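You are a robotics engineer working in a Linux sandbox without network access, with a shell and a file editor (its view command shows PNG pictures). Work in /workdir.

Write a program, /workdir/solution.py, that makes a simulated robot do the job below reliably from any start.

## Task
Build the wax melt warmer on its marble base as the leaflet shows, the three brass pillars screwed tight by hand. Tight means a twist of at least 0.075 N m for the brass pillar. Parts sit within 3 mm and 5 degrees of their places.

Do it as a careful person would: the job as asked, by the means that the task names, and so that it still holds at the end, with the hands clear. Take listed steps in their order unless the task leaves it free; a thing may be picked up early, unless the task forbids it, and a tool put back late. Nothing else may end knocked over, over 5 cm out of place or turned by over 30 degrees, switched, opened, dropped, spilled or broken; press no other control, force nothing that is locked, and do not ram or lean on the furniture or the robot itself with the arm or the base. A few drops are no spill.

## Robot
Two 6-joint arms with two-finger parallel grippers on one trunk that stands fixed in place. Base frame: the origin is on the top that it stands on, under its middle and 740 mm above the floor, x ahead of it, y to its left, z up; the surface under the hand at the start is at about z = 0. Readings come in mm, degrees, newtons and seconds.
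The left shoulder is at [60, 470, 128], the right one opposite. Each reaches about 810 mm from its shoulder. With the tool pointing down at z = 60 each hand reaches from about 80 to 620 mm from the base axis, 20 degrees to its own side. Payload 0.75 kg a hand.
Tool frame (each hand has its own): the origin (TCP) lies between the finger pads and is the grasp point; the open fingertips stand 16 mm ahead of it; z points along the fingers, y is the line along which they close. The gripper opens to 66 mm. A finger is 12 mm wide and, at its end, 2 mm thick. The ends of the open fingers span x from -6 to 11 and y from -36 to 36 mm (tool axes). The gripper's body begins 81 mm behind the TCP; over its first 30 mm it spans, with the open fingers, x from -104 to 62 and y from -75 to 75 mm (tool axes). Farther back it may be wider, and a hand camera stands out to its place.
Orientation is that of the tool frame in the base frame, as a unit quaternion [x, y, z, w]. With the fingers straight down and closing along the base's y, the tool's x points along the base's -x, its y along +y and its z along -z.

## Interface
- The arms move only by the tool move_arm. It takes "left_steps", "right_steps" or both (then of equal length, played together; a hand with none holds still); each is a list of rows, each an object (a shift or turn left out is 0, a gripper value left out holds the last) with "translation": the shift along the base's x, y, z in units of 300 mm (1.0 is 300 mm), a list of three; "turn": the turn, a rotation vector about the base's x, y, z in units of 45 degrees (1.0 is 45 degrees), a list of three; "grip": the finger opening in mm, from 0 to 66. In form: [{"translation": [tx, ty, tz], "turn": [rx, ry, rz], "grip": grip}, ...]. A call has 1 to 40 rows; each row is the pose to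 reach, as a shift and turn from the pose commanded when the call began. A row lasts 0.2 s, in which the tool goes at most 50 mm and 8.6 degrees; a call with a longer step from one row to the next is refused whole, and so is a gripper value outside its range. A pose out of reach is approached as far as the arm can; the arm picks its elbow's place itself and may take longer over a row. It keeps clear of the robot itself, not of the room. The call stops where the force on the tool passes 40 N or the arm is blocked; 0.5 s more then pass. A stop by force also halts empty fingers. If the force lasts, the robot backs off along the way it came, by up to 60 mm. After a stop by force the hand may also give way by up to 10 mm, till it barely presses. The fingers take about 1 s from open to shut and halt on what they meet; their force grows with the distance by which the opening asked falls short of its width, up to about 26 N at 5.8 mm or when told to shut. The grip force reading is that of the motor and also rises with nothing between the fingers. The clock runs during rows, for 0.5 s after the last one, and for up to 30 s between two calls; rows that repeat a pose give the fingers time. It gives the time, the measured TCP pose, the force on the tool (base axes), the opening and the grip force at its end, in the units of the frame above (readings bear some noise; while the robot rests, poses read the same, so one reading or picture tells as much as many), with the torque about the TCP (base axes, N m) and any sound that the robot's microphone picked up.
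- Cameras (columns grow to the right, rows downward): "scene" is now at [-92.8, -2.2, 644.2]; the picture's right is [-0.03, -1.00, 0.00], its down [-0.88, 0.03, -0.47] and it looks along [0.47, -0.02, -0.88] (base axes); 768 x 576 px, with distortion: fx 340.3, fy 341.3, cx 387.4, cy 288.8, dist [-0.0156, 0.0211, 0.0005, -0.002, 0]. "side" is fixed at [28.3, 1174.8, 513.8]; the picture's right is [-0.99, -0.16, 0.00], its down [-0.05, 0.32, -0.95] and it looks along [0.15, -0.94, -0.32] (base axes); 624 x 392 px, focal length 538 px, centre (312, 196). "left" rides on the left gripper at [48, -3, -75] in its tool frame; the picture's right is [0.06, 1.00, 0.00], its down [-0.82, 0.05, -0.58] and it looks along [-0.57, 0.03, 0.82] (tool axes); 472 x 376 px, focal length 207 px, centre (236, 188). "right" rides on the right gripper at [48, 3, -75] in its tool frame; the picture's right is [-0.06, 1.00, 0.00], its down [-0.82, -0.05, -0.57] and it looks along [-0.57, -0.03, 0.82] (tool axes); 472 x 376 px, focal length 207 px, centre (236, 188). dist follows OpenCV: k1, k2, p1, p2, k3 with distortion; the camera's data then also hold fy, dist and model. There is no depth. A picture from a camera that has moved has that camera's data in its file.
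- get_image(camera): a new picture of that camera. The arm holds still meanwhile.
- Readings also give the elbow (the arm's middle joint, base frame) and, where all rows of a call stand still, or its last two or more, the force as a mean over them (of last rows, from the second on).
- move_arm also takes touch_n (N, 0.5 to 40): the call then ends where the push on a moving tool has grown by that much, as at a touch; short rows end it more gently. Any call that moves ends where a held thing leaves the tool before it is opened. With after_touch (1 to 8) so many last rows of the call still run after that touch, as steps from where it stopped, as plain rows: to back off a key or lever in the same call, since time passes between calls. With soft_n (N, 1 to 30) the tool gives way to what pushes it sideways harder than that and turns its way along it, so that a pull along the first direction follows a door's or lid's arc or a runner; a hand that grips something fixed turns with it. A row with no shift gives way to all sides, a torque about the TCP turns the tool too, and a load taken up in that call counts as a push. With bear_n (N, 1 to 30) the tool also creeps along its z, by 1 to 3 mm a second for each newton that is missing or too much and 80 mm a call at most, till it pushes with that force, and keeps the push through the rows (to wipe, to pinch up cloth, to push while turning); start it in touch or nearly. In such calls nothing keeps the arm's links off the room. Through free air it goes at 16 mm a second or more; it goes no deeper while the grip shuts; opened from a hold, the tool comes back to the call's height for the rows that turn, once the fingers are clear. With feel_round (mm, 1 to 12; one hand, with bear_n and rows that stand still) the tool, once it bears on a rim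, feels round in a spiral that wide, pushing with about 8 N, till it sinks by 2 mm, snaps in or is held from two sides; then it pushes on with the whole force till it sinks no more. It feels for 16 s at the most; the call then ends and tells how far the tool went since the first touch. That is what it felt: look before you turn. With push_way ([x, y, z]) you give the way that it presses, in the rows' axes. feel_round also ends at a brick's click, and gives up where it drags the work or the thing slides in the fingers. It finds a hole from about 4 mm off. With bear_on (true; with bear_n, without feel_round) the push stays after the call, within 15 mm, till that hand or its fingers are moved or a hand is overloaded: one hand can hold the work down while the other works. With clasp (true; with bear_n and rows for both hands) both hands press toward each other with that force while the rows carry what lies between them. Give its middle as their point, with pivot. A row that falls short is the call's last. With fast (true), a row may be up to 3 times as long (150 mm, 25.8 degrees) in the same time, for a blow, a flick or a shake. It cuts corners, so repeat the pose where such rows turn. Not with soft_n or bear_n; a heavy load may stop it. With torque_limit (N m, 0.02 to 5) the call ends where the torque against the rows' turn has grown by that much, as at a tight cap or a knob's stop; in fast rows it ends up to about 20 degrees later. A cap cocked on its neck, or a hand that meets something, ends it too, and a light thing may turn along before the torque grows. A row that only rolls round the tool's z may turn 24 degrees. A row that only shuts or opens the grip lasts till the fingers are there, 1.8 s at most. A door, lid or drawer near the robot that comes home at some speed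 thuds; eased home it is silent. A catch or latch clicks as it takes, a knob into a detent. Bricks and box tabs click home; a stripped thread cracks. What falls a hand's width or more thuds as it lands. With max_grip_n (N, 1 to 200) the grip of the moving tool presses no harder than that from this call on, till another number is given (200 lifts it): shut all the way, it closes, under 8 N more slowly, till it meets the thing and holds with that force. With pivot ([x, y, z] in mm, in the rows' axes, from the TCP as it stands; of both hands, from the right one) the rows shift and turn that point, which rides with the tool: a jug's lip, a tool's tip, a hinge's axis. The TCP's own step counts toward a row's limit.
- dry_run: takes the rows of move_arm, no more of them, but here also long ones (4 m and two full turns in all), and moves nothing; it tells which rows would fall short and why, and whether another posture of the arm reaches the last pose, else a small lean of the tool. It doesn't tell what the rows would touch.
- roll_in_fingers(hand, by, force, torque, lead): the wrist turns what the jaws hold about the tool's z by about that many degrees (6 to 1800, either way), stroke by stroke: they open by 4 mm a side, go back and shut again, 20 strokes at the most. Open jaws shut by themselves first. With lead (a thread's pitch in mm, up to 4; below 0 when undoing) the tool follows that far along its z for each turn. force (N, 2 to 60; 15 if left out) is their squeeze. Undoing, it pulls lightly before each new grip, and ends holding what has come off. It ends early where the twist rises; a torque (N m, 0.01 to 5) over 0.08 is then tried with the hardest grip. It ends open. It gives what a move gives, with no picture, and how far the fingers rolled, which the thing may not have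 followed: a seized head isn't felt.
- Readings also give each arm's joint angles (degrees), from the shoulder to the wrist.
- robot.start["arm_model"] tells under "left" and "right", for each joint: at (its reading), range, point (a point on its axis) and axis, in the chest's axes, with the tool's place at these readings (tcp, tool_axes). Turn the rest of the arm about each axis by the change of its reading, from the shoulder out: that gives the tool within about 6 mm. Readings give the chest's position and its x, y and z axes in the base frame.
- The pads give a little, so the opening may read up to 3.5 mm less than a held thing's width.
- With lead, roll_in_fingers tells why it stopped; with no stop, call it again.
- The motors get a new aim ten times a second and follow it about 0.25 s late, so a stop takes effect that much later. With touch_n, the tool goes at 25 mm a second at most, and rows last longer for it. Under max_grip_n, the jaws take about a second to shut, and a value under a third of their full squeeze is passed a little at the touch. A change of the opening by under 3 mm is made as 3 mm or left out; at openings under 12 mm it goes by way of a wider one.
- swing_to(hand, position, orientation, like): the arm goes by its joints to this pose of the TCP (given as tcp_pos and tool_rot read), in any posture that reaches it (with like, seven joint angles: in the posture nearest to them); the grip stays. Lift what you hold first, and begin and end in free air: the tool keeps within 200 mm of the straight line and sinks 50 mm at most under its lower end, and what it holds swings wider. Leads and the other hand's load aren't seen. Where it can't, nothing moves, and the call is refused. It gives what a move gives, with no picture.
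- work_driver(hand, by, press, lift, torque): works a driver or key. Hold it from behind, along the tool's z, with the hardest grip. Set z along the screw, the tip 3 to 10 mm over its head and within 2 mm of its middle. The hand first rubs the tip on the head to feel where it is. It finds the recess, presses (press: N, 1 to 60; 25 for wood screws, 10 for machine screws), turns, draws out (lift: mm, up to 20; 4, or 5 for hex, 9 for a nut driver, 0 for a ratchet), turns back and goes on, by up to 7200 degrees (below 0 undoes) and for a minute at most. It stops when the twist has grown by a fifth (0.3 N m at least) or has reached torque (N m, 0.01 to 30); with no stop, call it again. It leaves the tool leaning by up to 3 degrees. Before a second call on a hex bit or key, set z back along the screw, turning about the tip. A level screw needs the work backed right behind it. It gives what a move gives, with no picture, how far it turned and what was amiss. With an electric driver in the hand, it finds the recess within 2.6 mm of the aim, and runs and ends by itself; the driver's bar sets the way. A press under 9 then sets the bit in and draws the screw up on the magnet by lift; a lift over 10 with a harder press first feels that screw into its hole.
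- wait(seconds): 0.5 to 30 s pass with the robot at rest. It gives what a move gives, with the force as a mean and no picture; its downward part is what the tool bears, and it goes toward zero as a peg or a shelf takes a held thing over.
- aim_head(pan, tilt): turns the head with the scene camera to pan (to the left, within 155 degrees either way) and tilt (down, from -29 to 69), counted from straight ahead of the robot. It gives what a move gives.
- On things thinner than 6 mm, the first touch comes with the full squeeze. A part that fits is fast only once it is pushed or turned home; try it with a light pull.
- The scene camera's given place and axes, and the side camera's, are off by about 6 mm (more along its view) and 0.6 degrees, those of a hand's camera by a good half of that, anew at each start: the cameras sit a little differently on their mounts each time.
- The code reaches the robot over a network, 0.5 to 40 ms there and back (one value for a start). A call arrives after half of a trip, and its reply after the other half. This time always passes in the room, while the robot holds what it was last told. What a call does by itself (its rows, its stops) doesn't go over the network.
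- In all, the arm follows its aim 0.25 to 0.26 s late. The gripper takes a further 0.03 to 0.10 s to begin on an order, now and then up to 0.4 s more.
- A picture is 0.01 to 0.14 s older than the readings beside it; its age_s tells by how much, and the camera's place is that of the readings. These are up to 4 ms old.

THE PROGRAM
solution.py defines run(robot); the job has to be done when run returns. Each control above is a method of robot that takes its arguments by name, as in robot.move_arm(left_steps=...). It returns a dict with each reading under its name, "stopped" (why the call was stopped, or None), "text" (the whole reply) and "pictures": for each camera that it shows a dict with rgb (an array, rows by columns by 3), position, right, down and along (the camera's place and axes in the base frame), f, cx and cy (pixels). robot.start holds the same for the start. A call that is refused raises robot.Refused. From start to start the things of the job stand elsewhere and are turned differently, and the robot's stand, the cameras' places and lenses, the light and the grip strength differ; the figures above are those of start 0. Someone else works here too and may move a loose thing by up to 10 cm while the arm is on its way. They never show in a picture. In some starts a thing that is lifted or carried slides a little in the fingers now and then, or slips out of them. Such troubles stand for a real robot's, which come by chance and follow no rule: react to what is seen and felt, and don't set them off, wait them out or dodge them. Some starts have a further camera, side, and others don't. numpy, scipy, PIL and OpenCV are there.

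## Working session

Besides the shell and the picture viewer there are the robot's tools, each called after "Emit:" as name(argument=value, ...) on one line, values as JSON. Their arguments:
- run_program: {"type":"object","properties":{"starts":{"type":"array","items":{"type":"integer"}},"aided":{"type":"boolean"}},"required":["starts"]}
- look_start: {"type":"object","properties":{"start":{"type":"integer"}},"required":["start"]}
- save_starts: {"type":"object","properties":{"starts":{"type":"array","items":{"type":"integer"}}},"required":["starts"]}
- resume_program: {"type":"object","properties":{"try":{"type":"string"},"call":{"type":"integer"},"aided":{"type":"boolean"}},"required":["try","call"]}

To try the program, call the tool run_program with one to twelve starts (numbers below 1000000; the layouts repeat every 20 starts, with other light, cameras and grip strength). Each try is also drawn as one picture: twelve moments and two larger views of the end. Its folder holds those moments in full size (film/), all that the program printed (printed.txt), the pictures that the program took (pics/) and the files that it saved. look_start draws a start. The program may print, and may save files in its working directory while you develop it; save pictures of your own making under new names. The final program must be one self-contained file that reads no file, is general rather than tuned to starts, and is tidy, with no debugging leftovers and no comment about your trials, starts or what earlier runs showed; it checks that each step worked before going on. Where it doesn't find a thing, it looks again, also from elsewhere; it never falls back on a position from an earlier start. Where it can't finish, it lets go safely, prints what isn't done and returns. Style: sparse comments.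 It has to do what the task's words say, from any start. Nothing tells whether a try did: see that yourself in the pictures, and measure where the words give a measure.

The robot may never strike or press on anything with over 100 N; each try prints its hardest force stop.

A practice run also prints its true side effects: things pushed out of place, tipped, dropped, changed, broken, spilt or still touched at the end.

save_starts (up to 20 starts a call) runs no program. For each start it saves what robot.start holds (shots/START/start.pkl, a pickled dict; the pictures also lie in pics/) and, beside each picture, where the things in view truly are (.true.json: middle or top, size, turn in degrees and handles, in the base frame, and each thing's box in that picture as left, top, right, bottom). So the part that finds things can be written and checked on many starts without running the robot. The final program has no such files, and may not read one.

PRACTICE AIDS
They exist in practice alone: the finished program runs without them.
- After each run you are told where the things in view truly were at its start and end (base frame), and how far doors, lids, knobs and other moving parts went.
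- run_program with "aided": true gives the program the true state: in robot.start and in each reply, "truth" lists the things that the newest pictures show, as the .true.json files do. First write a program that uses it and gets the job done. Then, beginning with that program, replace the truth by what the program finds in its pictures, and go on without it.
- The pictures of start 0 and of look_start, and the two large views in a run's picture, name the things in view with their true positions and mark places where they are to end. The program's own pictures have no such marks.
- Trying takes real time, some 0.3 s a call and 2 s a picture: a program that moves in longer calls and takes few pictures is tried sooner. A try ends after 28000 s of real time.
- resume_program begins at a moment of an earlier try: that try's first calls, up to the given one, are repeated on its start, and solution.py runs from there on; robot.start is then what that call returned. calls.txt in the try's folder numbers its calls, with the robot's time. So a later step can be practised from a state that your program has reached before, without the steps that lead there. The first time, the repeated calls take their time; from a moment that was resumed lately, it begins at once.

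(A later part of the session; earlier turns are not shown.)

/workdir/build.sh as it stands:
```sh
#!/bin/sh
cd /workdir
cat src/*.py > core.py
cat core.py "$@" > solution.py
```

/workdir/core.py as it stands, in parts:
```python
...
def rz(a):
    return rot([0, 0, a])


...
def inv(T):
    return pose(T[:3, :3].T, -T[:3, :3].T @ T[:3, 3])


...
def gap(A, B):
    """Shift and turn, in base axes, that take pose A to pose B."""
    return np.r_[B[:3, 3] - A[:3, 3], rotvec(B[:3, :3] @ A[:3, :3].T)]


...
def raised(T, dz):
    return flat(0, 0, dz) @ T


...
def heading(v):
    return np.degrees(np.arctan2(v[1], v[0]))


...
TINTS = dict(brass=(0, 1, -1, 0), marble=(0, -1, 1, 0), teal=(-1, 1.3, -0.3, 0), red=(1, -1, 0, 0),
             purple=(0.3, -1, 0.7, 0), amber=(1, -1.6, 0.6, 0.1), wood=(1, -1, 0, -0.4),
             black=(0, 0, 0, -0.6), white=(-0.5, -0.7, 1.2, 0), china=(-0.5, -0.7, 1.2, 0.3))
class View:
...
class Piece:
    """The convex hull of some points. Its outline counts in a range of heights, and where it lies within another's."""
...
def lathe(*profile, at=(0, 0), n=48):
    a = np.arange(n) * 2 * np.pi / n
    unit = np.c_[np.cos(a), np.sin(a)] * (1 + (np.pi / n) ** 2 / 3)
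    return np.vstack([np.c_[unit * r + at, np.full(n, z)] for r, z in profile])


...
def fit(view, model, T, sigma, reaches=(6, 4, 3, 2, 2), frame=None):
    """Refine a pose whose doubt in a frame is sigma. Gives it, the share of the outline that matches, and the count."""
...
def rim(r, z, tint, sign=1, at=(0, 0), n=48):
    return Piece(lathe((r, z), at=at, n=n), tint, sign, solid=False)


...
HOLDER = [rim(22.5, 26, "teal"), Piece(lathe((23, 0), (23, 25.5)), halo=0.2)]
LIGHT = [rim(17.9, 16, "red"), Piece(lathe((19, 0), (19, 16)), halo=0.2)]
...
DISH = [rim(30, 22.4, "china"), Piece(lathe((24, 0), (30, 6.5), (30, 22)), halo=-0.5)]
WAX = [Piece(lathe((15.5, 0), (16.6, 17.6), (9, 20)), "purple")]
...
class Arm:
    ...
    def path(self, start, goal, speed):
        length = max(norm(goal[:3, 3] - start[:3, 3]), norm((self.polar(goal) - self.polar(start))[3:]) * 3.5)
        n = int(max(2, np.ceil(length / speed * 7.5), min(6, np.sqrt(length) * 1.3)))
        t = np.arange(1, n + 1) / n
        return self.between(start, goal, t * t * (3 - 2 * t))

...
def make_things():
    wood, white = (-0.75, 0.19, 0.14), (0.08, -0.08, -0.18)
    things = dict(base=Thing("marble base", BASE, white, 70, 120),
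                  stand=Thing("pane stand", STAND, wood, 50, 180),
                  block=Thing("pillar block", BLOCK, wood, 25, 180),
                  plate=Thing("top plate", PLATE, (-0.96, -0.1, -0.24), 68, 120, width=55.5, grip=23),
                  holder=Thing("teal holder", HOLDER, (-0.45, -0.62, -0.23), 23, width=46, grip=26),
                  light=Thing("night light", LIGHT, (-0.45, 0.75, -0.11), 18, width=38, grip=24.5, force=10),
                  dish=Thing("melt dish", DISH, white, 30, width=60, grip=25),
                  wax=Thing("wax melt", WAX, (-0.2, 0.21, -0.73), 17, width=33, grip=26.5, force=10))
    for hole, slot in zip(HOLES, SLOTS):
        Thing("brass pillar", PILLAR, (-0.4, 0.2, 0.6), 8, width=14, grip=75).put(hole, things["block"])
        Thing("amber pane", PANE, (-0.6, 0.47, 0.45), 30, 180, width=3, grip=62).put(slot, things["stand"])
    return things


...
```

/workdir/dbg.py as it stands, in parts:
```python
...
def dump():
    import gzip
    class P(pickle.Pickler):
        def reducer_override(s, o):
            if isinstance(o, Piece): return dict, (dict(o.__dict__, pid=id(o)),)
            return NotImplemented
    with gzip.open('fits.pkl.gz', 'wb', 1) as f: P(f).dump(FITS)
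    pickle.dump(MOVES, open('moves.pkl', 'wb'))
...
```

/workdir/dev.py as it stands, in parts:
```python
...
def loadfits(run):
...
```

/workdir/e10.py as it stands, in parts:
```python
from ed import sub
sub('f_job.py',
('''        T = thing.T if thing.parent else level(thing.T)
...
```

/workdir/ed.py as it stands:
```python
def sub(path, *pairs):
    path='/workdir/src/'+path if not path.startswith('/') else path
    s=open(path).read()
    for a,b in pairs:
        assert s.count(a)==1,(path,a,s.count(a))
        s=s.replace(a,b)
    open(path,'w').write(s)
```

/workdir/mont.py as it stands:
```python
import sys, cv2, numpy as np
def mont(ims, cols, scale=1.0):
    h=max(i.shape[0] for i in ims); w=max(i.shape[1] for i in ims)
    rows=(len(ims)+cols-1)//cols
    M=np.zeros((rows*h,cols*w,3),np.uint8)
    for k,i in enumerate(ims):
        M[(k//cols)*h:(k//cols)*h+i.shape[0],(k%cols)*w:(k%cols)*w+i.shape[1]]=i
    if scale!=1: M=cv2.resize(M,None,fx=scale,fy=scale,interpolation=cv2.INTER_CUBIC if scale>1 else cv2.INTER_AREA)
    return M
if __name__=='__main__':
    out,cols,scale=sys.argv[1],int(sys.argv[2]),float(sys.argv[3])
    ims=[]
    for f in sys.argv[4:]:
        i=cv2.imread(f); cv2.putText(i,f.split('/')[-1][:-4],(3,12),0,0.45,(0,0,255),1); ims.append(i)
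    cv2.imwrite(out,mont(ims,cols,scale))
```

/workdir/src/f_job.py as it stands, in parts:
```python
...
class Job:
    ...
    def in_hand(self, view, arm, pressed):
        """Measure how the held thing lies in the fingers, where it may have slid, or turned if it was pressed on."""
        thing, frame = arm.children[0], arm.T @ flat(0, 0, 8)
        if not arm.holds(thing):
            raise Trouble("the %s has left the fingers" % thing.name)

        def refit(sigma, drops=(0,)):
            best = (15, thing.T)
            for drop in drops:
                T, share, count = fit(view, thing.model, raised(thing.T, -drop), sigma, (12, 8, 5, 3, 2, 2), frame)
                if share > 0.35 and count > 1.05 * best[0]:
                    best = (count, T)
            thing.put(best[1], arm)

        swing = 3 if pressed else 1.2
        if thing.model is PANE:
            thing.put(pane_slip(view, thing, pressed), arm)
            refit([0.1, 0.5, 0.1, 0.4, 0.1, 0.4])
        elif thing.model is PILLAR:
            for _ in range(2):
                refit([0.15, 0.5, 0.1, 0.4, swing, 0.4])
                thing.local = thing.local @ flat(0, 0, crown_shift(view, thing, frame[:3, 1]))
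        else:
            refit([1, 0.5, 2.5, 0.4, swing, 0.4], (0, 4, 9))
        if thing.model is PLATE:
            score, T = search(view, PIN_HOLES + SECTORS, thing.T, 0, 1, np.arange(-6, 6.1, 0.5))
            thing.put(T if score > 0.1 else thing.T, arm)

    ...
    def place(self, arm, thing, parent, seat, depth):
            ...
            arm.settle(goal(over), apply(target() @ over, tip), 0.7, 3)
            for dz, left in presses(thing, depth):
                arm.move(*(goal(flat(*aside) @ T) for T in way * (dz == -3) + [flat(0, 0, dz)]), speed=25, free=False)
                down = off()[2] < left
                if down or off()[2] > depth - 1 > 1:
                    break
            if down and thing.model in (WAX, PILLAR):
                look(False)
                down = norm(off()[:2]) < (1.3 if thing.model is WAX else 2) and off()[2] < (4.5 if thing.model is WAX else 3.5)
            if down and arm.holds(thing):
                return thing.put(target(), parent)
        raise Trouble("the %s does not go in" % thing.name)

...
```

View /workdir/v/a.png

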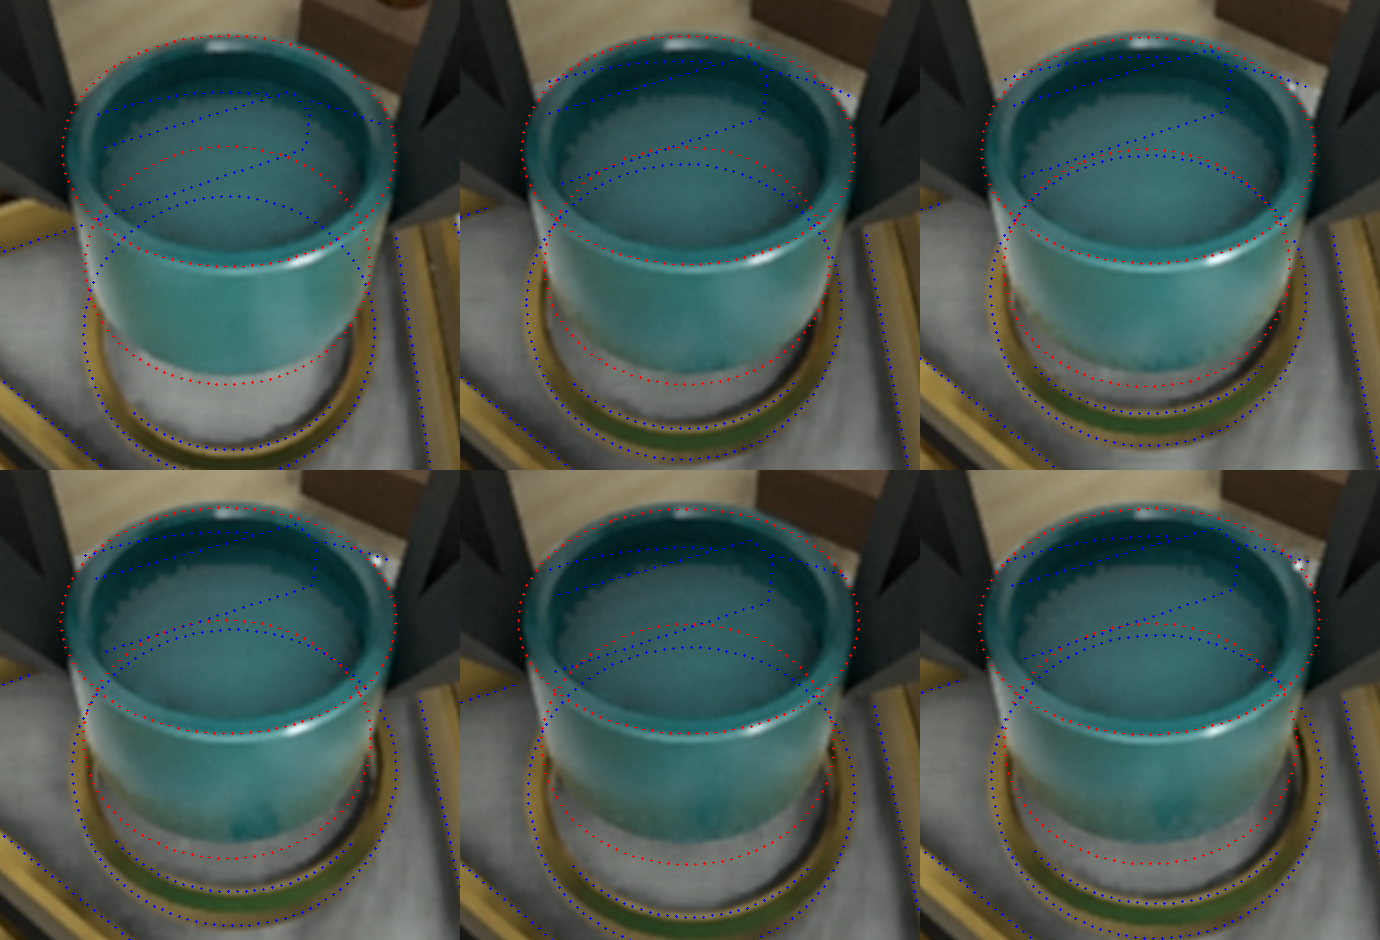

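```bash
cd /workdir && cat > t52.py <<'EOF'
from dev import *
import sys,os
# cache of small subsets of fits
out=[]
for r in sorted(glob.glob('runs/02[5-9]*')):
    if not os.path.exists(r+'/fits.pkl.gz'): continue
    F=loadfits(os.path.basename(r)+'/'[:0]) if False else None
    import gzip
    raw=pickle.load(gzip.open(r+'/fits.pkl.gz'))
    seen=set()
    for i,e in enumerate(raw):
        if e['name'] in ('teal holder','night light','melt dish','wax melt') and id(e['rgb']) not in seen:
            key=e['rgb'].tobytes()[:3000]+e['name'].encode()
            if key in seen: continue
            seen.add(key); e=dict(e,run=os.path.basename(r),i=i); out.append(e)
pickle.dump(out,open('round.pkl','wb')); print(len(out))
EOF
python3 t52.py; cat >> dev.py <<'EOF'
def revive(F):
    memo={}
    def pc(d):
        if id(d) not in memo:
            p=Piece.__new__(Piece); p.__dict__.update(d); memo[id(d)]=p
        return memo[id(d)]
    for e in F:
        v=View.__new__(View); v.rgb,v.f,v.c,v.T,v.maps=e['rgb'],e['f'],e['c'],e['cam'],{}
        v.solids=[(pc(p),T) for p,T in e['solids']]; e['view']=v; e['model']=[pc(p) for p in e['model']]
    return F
EOF
cat > t53.py <<'EOF'
from dev import *
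F=revive(pickle.load(open('round.pkl','rb')))
first={}
for e in F:
    if e['name']=='teal holder' and e['who']=='in_hand': first.setdefault(e['run'],[]).append(e)
def models():
    yield 'rim',HOLDER
    for r,z in ((23,0),(22.5,0.5),(22,0),(21.5,0)):
        yield 'bottom %s %s'%(r,z),[rim(22.5,26,'teal'),Piece(lathe((r,z),(23,3),(23,25.5)),'teal',heights=(-1,1.5),halo=0.2)]
for name,M in models():
    G=[];S=[]
    for r,es in first.items():
        e=es[0]; T=e['T0']
        for k in range(3):
            T,sh,c=fit(e['view'],M,T,[1,.5,2.5,.4,1.2 if k==0 else 3,.4],(12,8,5,3,2,2),e['frame'])
            R=rz(heading(-e['frame'][:,0])); d=gap(e['T0'],T); d=np.r_[R.T@d[:3],R.T@d[3:]]
            if k in(0,2): (G if k==0 else S).append(np.r_[d,sh])
    G=np.array(G);S=np.array(S)
    print(name,len(G)); print('  1:',np.median(G,0),np.subtract(*np.percentile(G,[84,16],axis=0))/2); print('  3:',np.median(S,0),np.subtract(*np.percentile(S,[84,16],axis=0))/2)
EOF
python3 t53.py
```

```text
700
rim 36
  1: [-0.21 -0.08 -0.7   0.01  0.01 -0.    0.84] [0.36 0.18 0.61 0.05 0.36 0.01 0.07]
  3: [-0.15 -0.07 -0.76  0.01  0.09  0.    0.84] [0.6  0.18 0.83 0.13 0.63 0.01 0.04]
bottom 23 0 36
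  1: [ 0.24 -0.05 -1.02 -0.   -0.49  0.    0.83] [0.65 0.16 0.62 0.06 0.48 0.01 0.05]
  3: [ 0.32 -0.06 -1.07 -0.02 -0.52 -0.    0.83] [0.68 0.18 0.78 0.13 0.52 0.02 0.04]
bottom 22.5 0.5 36
  1: [-0.34 -0.05 -0.6   0.    0.25  0.    0.86] [0.37 0.16 0.48 0.05 0.36 0.01 0.06]
  3: [-0.5  -0.06 -0.51  0.    0.4   0.    0.86] [0.43 0.17 0.61 0.13 0.38 0.01 0.04]
bottom 22 0 36
  1: [-0.23 -0.07 -0.7   0.01  0.02  0.    0.85] [0.33 0.13 0.61 0.05 0.47 0.01 0.07]
  3: [-0.17 -0.07 -0.76  0.01  0.23  0.    0.85] [0.4  0.16 0.71 0.13 0.57 0.02 0.04]
bottom 21.5 0 36
  1: [-0.22 -0.06 -0.69  0.01  0.03  0.    0.84] [0.36 0.15 0.59 0.05 0.37 0.01 0.06]
  3: [-0.2  -0.04 -0.75  0.01  0.17  0.    0.84] [0.57 0.19 0.73 0.13 0.64 0.01 0.05]
```

```bash
cd /workdir && cat > t53.py <<'EOF'
from dev import *
F=revive(pickle.load(open('round.pkl','rb')))
first={}
for e in F:
    if e['name']=='teal holder' and e['who']=='in_hand': first.setdefault(e['run'],[]).append(e)
def models():
    yield 'rim',HOLDER
    for r,h in ((22.7,1),(22.4,1),(22.7,23)):
        yield 'bottom %s %s'%(r,h),[rim(22.5,26,'teal'),Piece(lathe((r,0),(23,25.5)),'teal',heights=(-1,h),halo=0.2)]
for name,M in models():
    G=[];S=[]
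    for r,es in first.items():
        T=es[0]['T0']; L0=inv(es[0]['frame'])@T; L=L0
        for k in range(8):
            e=es[min(k,1,len(es)-1)]
            T,sh,c=fit(e['view'],M,e['frame']@L,[1,.5,2.5,.4,1.2 if k<2 else 3,.4],(12,8,5,3,2,2),e['frame']); L=inv(e['frame'])@T
            R=rz(heading(-e['frame'][:,0])); d=gap(e['frame']@L0,T); d=np.r_[R.T@d[:3],R.T@d[3:]]
            if k in(1,7): (G if k==1 else S).append(np.r_[d,sh])
        if r in('029_start42','028_start38'): print('   ',r,G[-1],S[-1])
    G=np.array(G);S=np.array(S)
    print(name,len(G)); print('  2:',np.median(G,0),np.subtract(*np.percentile(G,[90,10],axis=0))/2); print('  8:',np.median(S,0),np.subtract(*np.percentile(S,[90,10],axis=0))/2)
EOF
python3 t53.py
```

```text
    028_start38 [-0.86  0.24  0.76  0.09  0.76 -0.01  0.8 ] [-1.7   0.1   1.32  0.14  1.7  -0.05  0.76]
    029_start42 [-0.88  0.27 -0.18 -0.04  1.79 -0.01  0.76] [-2.44 -0.02  0.54 -0.36  3.35  0.01  0.8 ]
rim 36
  2: [-0.31 -0.06 -0.65  0.02  0.26 -0.    0.84] [0.5  0.25 2.04 0.1  0.91 0.01 0.08]
  8: [-0.56 -0.05 -0.56  0.09  0.48 -0.01  0.84] [1.07 0.24 2.24 0.37 1.34 0.04 0.07]
    028_start38 [ 0.35  0.03 -0.19  0.04 -0.34 -0.    0.72] [ 0.33 -0.02 -0.15 -0.01 -0.35  0.02  0.72]
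    029_start42 [ 1.22 -0.05 -1.42 -0.2   0.02  0.    0.67] [ 1.22 -0.13 -1.4  -0.64  0.02  0.01  0.66]
bottom 22.7 1 36
  2: [-0.85 -0.07  0.04 -0.03  1.33  0.    0.84] [1.32 0.24 2.1  0.14 0.99 0.01 0.1 ]
  8: [-1.16 -0.1   0.32 -0.13  1.55  0.01  0.86] [1.44 0.27 2.28 0.46 1.19 0.04 0.1 ]
    028_start38 [-0.13  0.01  0.13  0.05  0.17  0.01  0.74] [-0.16 -0.05  0.18  0.06  0.19  0.03  0.73]
    029_start42 [ 0.72 -0.02 -1.19 -0.2   0.5   0.    0.69] [ 0.73 -0.09 -1.19 -0.55  0.52  0.02  0.7 ]
bottom 22.4 1 36
  2: [-1.23 -0.04  0.49 -0.03  1.79  0.01  0.84] [1.27 0.25 2.08 0.18 1.01 0.02 0.1 ]
  8: [-1.54 -0.07  0.77 -0.13  2.2   0.    0.86] [1.42 0.31 2.29 0.52 1.14 0.05 0.11]
    028_start38 [ 0.34  0.03 -0.17  0.03 -0.34 -0.    0.7 ] [ 0.32 -0.08 -0.12 -0.12 -0.35  0.03  0.68]
    029_start42 [ 1.25  0.01 -1.44 -0.18 -0.    0.01  0.62] [ 1.25 -0.06 -1.44 -0.5  -0.    0.03  0.62]
bottom 22.7 23 36
  2: [-0.86 -0.07  0.09 -0.03  1.31  0.    0.78] [1.3  0.25 2.1  0.14 1.   0.01 0.09]
  8: [-1.13 -0.08  0.29 -0.14  1.57  0.01  0.81] [1.44 0.28 2.27 0.4  1.17 0.04 0.09]
```

```bash
cd /workdir && cat > t53.py <<'EOF'
from dev import *
F=revive(pickle.load(open('round.pkl','rb')))
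first={}
for e in F:
    if e['name']=='teal holder' and e['who']=='in_hand': first.setdefault(e['run'],[]).append(e)
TINTS['t2']=(-0.5,1.3,-0.8,0); TINTS['t3']=(-0.3,1,-0.7,-0.3)
def models():
    yield 'rim',HOLDER
    for r,t in ((23,'teal'),(23,'t2'),(23,'t3'),(23.3,'teal')):
        yield 'bottom %s %s'%(r,t),[rim(22.5,26,'teal'),Piece(lathe((r,0),(23,25.5)),t,heights=(-1,1),halo=0.2)]
for name,M in models():
  for sw in (0.5,1.2,3):
    G=[];N=[]
    for r,es in first.items():
        L0=inv(es[0]['frame'])@es[0]['T0']
        e=es[min(1,len(es)-1)]
        T,sh,c=fit(e['view'],M,e['frame']@L0,[1,.5,2.5,.4,sw,.4],(12,8,5,3,2,2),e['frame'])
        R=rz(heading(-e['frame'][:,0])); d=gap(e['frame']@L0,T); d=np.r_[R.T@d[:3],R.T@d[3:]]
        if d[2]>-3.5: G.append(np.r_[d,sh])
        if r in('029_start42','028_start38'): N.append(d[[0,2,4]])
    G=np.array(G)[:,[0,2,4,6]]
    print('%-18s'%name,sw,len(G),np.median(G,0),G.std(0),N)
EOF
python3 t53.py
```

```text
rim                0.5 33 [-0.32 -0.59  0.05  0.82] [0.47 0.7  0.09 0.11] [array([-0.28,  0.36,  0.12]), array([ 0.86, -1.11,  0.15])]
rim                1.2 33 [-0.28 -0.62  0.21  0.83] [0.45 0.85 0.5  0.08] [array([-0.79,  0.73,  0.67]), array([ 0.19, -0.93,  0.96])]
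rim                3 33 [-0.4  -0.57  0.41  0.84] [0.47 0.82 0.87 0.08] [array([-1.21,  0.98,  1.19]), array([-0.97, -0.27,  2.02])]
bottom 23 teal     0.5 33 [-0.45 -0.35  0.29  0.81] [0.83 0.74 0.43 0.12] [array([ 0.74, -0.54, -0.63]), array([ 1.59, -1.56, -0.33])]
bottom 23 teal     1.2 33 [-0.64 -0.2   0.81  0.85] [0.92 0.77 0.78 0.13] [array([ 0.78, -0.48, -0.84]), array([ 1.58, -1.48, -0.45])]
bottom 23 teal     3 33 [-0.79 -0.17  0.89  0.85] [1.04 0.77 0.88 0.07] [array([ 0.79, -0.44, -0.92]), array([ 1.58, -1.46, -0.49])]
bottom 23 t2       0.5 33 [-0.26 -0.56 -0.    0.72] [0.7  0.7  0.26 0.11] [array([ 0.62, -0.44, -0.53]), array([ 1.45, -1.46, -0.25])]
bottom 23 t2       1.2 33 [-0.39 -0.58  0.    0.74] [0.72 0.69 0.46 0.11] [array([ 0.66, -0.38, -0.71]), array([ 1.47, -1.4 , -0.37])]
bottom 23 t2       3 33 [-0.27 -0.45  0.06  0.75] [0.85 0.69 0.69 0.06] [array([ 0.67, -0.37, -0.76]), array([ 1.47, -1.38, -0.4 ])]
bottom 23 t3       0.5 33 [-0.23 -0.58 -0.03  0.64] [0.68 0.72 0.25 0.1 ] [array([ 0.57, -0.41, -0.48]), array([ 1.41, -1.42, -0.24])]
bottom 23 t3       1.2 33 [-0.48 -0.39  0.02  0.7 ] [0.96 0.86 1.04 0.12] [array([ 0.66, -0.39, -0.71]), array([ 1.41, -1.35, -0.34])]
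bottom 23 t3       3 33 [-0.84 -0.12  0.42  0.74] [1.29 0.96 1.41 0.08] [array([ 0.67, -0.38, -0.77]), array([ 1.41, -1.31, -0.38])]
bottom 23.3 teal   0.5 33 [-0.31 -0.53  0.18  0.83] [0.91 0.75 0.43 0.12] [array([ 1.  , -0.74, -0.84]), array([ 2.05, -1.85, -0.61])]
bottom 23.3 teal   1.2 33 [-0.37 -0.52  0.3   0.83] [0.97 0.75 0.75 0.12] [array([ 1.22, -0.74, -1.35]), array([ 2.08, -1.75, -0.87])]
bottom 23.3 teal   3 33 [-0.37 -0.5   0.34  0.84] [1.08 0.76 0.85 0.06] [array([ 1.25, -0.73, -1.47]), array([ 2.08, -1.72, -0.94])]
```

```bash
cd /workdir && cat > t54.py <<'EOF'
from dev import *
F=revive(pickle.load(open('round.pkl','rb')))
for name,M in (('teal holder',HOLDER),('night light',LIGHT),('melt dish',DISH),('wax melt',WAX)):
    first={}
    for e in F:
        if e['name']==name and e['who']=='in_hand': first.setdefault(e['run'],[]).append(e)
    print(name)
    for sw in (0.5,3):
        G=[]
        for r,es in first.items():
            L0=inv(es[0]['frame'])@es[0]['T0']; e=es[min(1,len(es)-1)]; best=None
            for drop in (0,4,9):
                T,sh,c=fit(e['view'],M,raised(e['frame']@L0,-drop),[1,.5,2.5,.4,sw,.4],(12,8,5,3,2,2),e['frame'])
                if best is None or c>1.05*best[0]: best=(c,T,sh)
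            c,T,sh=best
            R=rz(heading(-e['frame'][:,0])); d=gap(e['frame']@L0,T); d=np.r_[R.T@d[:3],R.T@d[3:]]
            G.append(np.r_[d,sh])
            if d[2]<-2.8 or abs(d[4])>2.5: print('     ',r,sw,G[-1])
        G=np.array(G)[:,[0,2,4,6]]
        print('  ',sw,len(G),np.median(G,0),np.subtract(*np.percentile(G,[84,16],axis=0))/2)
EOF
python3 t54.py
```

```text
teal holder
      027_start24 0.5 [ -0.43   0.16 -13.25   0.03   0.12  -0.01   0.98]
      027_start30 0.5 [ 0.02 -0.09 -3.41 -0.    0.11 -0.01  0.83]
      028_start31 0.5 [-0.76 -0.15 -4.07  0.05  0.09 -0.    0.91]
      029_start15 0.5 [ 1.11  0.07 -3.82 -0.06  0.12 -0.    0.51]
      029_start19 0.5 [ 0.06  0.02 -5.53 -0.07  0.32 -0.    0.85]
   0.5 36 [-0.3  -0.64  0.07  0.83] [0.47 0.59 0.1  0.05]
      027_start22 3 [-1.5  -0.   -0.37 -0.1   2.63  0.02  0.71]
      027_start24 3 [ -0.86   0.14 -12.95   0.01   0.86  -0.01   0.97]
      027_start30 3 [-0.26 -0.08 -3.24 -0.01  0.57 -0.    0.86]
      028_start31 3 [-1.11 -0.17 -3.87  0.05  0.54 -0.    0.91]
      029_start15 3 [-1.96  0.56 -1.5  -0.06  3.98  0.04  0.62]
      029_start19 3 [-1.4   0.12 -4.36  0.01  2.5  -0.02  0.93]
   3 36 [-0.45 -0.6   0.45  0.84] [0.55 0.56 0.65 0.06]
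night light
      029_start41 0.5 [-0.72 -0.32 -3.75 -0.08  0.12  0.01  1.  ]
   0.5 35 [-0.64  0.06  0.02  1.  ] [0.43 0.62 0.08 0.  ]
      029_start41 3 [-1.04 -0.33 -3.56 -0.08  0.91  0.01  1.  ]
   3 35 [-0.63  0.05  0.11  1.  ] [0.48 0.61 0.39 0.  ]
melt dish
   0.5 33 [ 0.36 -0.28 -0.15  0.9 ] [1.17 0.47 0.22 0.06]
   3 33 [ 0.78 -0.35 -0.37  0.92] [1.15 0.57 0.45 0.05]
wax melt
   0.5 33 [-0.69  0.71  0.02  0.77] [0.34 0.77 0.03 0.07]
   3 33 [-0.6   0.59  0.63  0.77] [0.46 0.79 0.67 0.09]
```

```bash
cd /workdir && for s in 14 10 41; do echo == $s; grep -n "CK\|down\|pick\|place\|crown\|SLID\|TROUBLE\|in_hand refit brass" runs/029_start$s/log.txt | awk '/CK 3/{p=1} /CK 6/{p=0} p' | cut -d: -f2- | cut -c1-120 | grep -v "crown" | awk '/refit/{if(++n%2==0)print; next} {print}' | head -60; done
```

```text
== 14
CK 3 71
 pick t195 c81 f54 r brass pillar tilt 0 open 13.0 [ 0.1 -0.6 -0.3  0.5  0.3  0.1]
      fit55 in_hand refit brass pillar 0.79 53 [-0.   0.3  0.  -0.4 -0.   0. ]
      fit58 in_hand refit brass pillar 0.79 52 [-0.1  0.   0.   0.  -0.1  0. ]
   down (0, 0) 2.0 [ 0.5  0.3  4.   0.1 -0.1 -0.1] [-0.3, 1.5, 1.2]
   down (0, 0) -3 [ 2.3 -0.8  1.5 -0.2 -0.5  0.2] [0.4, 2.5, 8.9]
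      fit61 in_hand refit brass pillar 0.58 42 [ 0.4 -0.  -0.  -0.   0.4 -0. ]
      fit64 in_hand refit brass pillar 0.82 58 [-0.6  0.1  0.  -0.  -0.5  0. ]
   down (0, 0) 2.0 [ 1.2 -2.3  9.1 -0.8 -0.5 -0. ] [0.0, 1.8, 9.5]
      fit67 in_hand refit brass pillar 0.77 51 [-0.  -0.1  0.   0.1 -0.   0. ]
   down (0, 0) 2.0 [ 0.8  0.7  5.   0.1 -0.2 -0. ] [0.6, 2.0, 1.9]
   down (0, 0) -3 [ 2.5  0.4  2.4  0.1 -0.3  0.1] [-0.6, 0.5, 10.5]
   down (0, 0) -7 [ 2.5  0.2  2.4 -0.1 -0.3  0.2] [-0.9, 3.1, 15.8]
      fit70 in_hand refit brass pillar 0.57 39 [ 0. -0. -0.  0.  0. -0.]
      fit73 in_hand refit brass pillar 0.80 52 [-0.8  0.2  0.  -0.2 -0.7 -0. ]
   down (0, 1.5) 2.0 [-0.6 -1.1  6.5 -0.7  0.1 -0. ] [7.0, 12.8, -3.8]
      fit76 in_hand refit brass pillar 0.54 31 [-0.2 -0.  -0.   0.1 -0.2  0. ]
  SLID t238 c112 f77 brass pillar [-6.   0.2 -0.2  0.1 -5.2  0. ]
  TROUBLE t238 c112 f78 the brass pillar or its place has moved 13.0 [293.   21.7 118.9]
      fit79 in_hand refit brass pillar 0.54 30 [-0.   0.1 -0.  -0.1 -0.  -0. ]
      fit82 in_hand refit brass pillar 0.62 33 [ 0.1  0.   0.  -0.1  0.  -0. ]
   down (0, 0) 2.0 [-0.5  1.8  8.1  0.4  0.2 -0.2] [-1.1, -0.5, 3.7]
      fit85 in_hand refit brass pillar 0.52 27 [-0.  -0.1 -0.   0.1 -0.   0. ]
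   down (0, 0) 2.0 [-1.8  0.1  2.8  0.1  0.2 -0. ] [-1.1, 1.7, 7.5]
   down (0, 0) -3 [-2.2  0.4  2.7  0.2  0.4  0. ] [-0.5, 4.5, 13.8]
   down (0, 0) -7 [-2.7  0.5  2.6  0.4  0.6  0.1] [-2.1, -0.7, 17.3]
      fit88 in_hand refit brass pillar 0.57 31 [-0.9  0.3 -0.1 -0.2 -0.8 -0. ]
 place t269 c130 f90 brass pillar
CK 4 178
 pick t356 c188 f101 r brass pillar tilt 8 open 13.0 [ 0.2  0.3  0.1 -0.2 -0.2  0. ]
      fit102 in_hand refit brass pillar 0.81 65 [ 0.1  0.1 -0.  -0.1  0.1  0. ]
      fit105 in_hand refit brass pillar 0.81 65 [-0. -0.  0.  0. -0. -0.]
   down (0, 0) 2.0 [ 0.2 -0.1  3.9 -0.1 -0.1 -0.3] [-0.5, -0.2, 0.4]
   down (0, 0) -3 [ 0.6 -0.   0.1 -0.1 -0.1  0.1] [0.7, 0.9, 1.5]
      fit108 in_hand refit brass pillar 0.85 70 [ 0.1 -0.1 -0.   0.   0.1 -0. ]
 place t374 c199 f110 brass pillar
CK 5 254
 pick t473 c262 f121 r brass pillar tilt 0 open 13.0 [-0.7 -0.4 -0.2  0.3 -0.3  0.3]
      fit122 in_hand refit brass pillar 0.56 37 [ 0.2  0.  -0.  -0.2  0.1 -0. ]
      fit125 in_hand refit brass pillar 0.63 42 [ 0.   0.1 -0.  -0.1  0.  -0. ]
   down (0, 0) 2.0 [-0.1  0.2  2.8 -0.1  0.1  0.2] [0.3, 0.6, 1.0]
   down (0, 0) -3 [-0.2  1.2 -1.2  0.2  0.1  0.2] [-0.8, 0.5, 11.5]
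      fit128 in_hand refit brass pillar 0.73 48 [-0.1 -0.   0.   0.  -0.1 -0. ]
 place t484 c270 f130 brass pillar
== 10
CK 3 69
 pick t184 c77 f52 l brass pillar tilt 15 open 13.2 [-1.3 -0.3 -1.7  0.2 -0.4  0. ]
      fit53 in_hand refit brass pillar 0.84 81 [ 0.2  0.  -0.  -0.   0.1  0. ]
      fit56 in_hand refit brass pillar 0.82 80 [ 0.  0. -0. -0.  0.  0.]
   down (0, 0) 2.0 [ 0.1 -0.6  2.7 -0.1  0.1  0.1] [1.2, -1.8, 1.5]
   down (0, 0) -3 [ 0.1 -1.1  0.3 -0.2  0.1 -0. ] [-1.5, -1.0, 11.0]
      fit59 in_hand refit brass pillar 0.79 80 [ 0.3 -0.1 -0.1  0.   0.3 -0. ]
 place t198 c86 f61 brass pillar
CK 4 134
 pick t291 c143 f72 l brass pillar tilt 22 open 13.2 [ 1.  -0.4  0.4  0.3  0.1  0. ]
      fit73 in_hand refit brass pillar 0.81 88 [-0.  -0.   0.   0.1 -0.  -0. ]
      fit76 in_hand refit brass pillar 0.86 93 [ 0.  0.  0. -0. -0.  0.]
   down (0, 0) 2.0 [ 0.5  0.5  1.6 -0.  -0.  -0.2] [0.3, -0.4, 0.6]
   down (0, 0) -3 [ 0.5  0.8 -1.3 -0.1  0.1 -0.3] [-0.8, 4.1, 11.1]
      fit79 in_hand refit brass pillar 0.83 90 [ 0. -0. -0.  0.  0. -0.]
 place t304 c151 f81 brass pillar
CK 5 224
 pick t432 c233 f95 r brass pillar tilt 8 open 13.2 [ 0.3  0.3 -2.1 -0.2  0.1  0.1]
      fit96 in_hand refit brass pillar 0.61 54 [ 0. -0.  0.  0.  0. -0.]
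      fit99 in_hand refit brass pillar 0.66 59 [ 0.   0.1 -0.  -0.1  0.   0. ]
   down (0, 0) 2.0 [ 1.1 -2.8  6.9 -0.5 -0.3 -0. ] [1.2, 1.1, 8.8]
      fit102 in_hand refit brass pillar 0.63 59 [ 0.5  0.  -0.1 -0.   0.4  0. ]
   down (0, 0) 2.0 [ 1.1 -0.7  6.5 -0.3 -0.5 -0.2] [2.7, 7.2, 1.2]
      fit105 in_hand refit brass pillar 0.70 69 [ 0.1  0.  -0.  -0.   0.1  0. ]
   down (0, 0) 2.0 [ 1.2 -4.6  7.4 -0.9 -0.8 -0.3] [4.5, 6.0, 11.3]
      fit108 in_hand refit brass pillar 0.71 73 [ 0.  0.  0.  0. -0.  0.]
   down (0, 1.5) 2.0 [ 0.2  1.6  3.6 -0.1 -0.2  0.1] [1.7, 0.7, 0.9]
   down (0, 1.5) -3 [ 0.3  2.4  0.7 -0.1 -0.1  0.1] [-1.3, -3.8, 11.9]
      fit111 in_hand refit brass pillar 0.79 81 [ 0.1 -0.2 -0.   0.2  0.1 -0. ]
 place t466 c257 f113 brass pillar
== 41
CK 3 64
 pick t180 c73 f52 l brass pillar tilt 8 open 13.0 [ 1.1 -0.3  1.5  0.3 -0.1  0.3]
      fit53 in_hand refit brass pillar 0.71 58 [ 0.1 -0.1 -0.   0.2  0.1 -0. ]
      fit56 in_hand refit brass pillar 0.74 61 [ 0. -0. -0.  0.  0. -0.]
   down (0, 0) 2.0 [-3.9 -4.8  7.8 -1.3  0.7 -0.2] [1.6, -3.9, 14.2]
      fit59 in_hand refit brass pillar 0.70 64 [ 0.1  0.  -0.  -0.   0.1  0. ]
  SLID t192 c81 f60 brass pillar [ 5.1 -0.1 -1.2 -0.1  4.3  0. ]
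   down (0, 0) 2.0 [-2.3 -4.4  8.9 -1.2  0.6  0.1] [1.5, -0.4, 10.3]
      fit62 in_hand refit brass pillar 0.76 73 [ 0.1  0.  -0.  -0.1  0.1  0. ]
   down (0, 0) 2.0 [-1.  -0.4  6.9 -0.2  0.3 -0. ] [-1.5, 2.8, 4.6]
      fit65 in_hand refit brass pillar 0.81 79 [ 0.   0.1 -0.  -0.3  0.   0.1]
   down (0, 1.5) 2.0 [-0.3  1.3  2.9 -0.1  0.  -0. ] [0.3, -0.9, 1.3]
   down (0, 1.5) -3 [-0.7  1.4  1.6 -0.3  0.1 -0. ] [0.7, 1.9, 13.1]
      fit68 in_hand refit brass pillar 0.78 79 [ 0.1  0.1 -0.  -0.   0.   0. ]
 place t212 c97 f70 brass pillar
CK 4 146
 pick t303 c157 f81 l brass pillar tilt 15 open 13.0 [ 0.1 -0.4  1.3  0.3 -0.4 -0.1]
      fit82 in_hand refit brass pillar 0.71 67 [ 0.2 -0.  -0.  -0.   0.1  0. ]
      fit85 in_hand refit brass pillar 0.78 73 [ 0. -0. -0.  0.  0. -0.]
   down (0, 0) 2.0 [-0.5  0.3  3.1 -0.3  0.  -0.1] [0.5, -0.4, 0.5]
   down (0, 0) -3 [ 0.7 -0.8 -1.1 -0.3  0.1  0.1] [0.2, 1.7, 7.3]
      fit88 in_hand refit brass pillar 0.80 78 [ 0.4 -0.1 -0.1  0.1  0.3 -0. ]
 place t319 c168 f90 brass pillar
CK 5 221
 pick t419 c230 f101 l brass pillar tilt 22 open 13.0 [-0.5  0.1 -0.7 -0.1  0.1  0.1]
      fit102 in_hand refit brass pillar 0.77 81 [ 0.   0.1 -0.  -0.3  0.   0.1]
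      fit105 in_hand refit brass pillar 0.79 82 [ 0.  0. -0. -0.  0.  0.]
   down (0, 0) 2.0 [-0.4 -0.7  4.7 -0.1  0.3 -0.2] [-0.5, 0.8, 6.0]
   down (0, 0) -3 [ 0.1 -0.1 -0.9  0.2  0.  -0.3] [-3.4, 5.1, 13.3]
      fit108 in_hand refit brass pillar 0.79 83 [ 0.3  0.  -0.2 -0.   0.3  0. ]
 place t434 c239 f110 brass pillar
```

```bash
cd /workdir && cat > e11.py <<'EOF'
from ed import sub
sub('f_job.py',
('''        swing = 3 if pressed else 1.2
''','''        swing = 0.3 if thing.model in (HOLDER, LIGHT, DISH) else 3 if pressed else 1.2
'''),
('''(1.3 if thing.model is WAX else 2)''','''(1.3 if thing.model is WAX else 3)'''))
EOF
python3 e11.py && ./build.sh dbg.py && python3 -c "import core"
```

```text
(no output)
```

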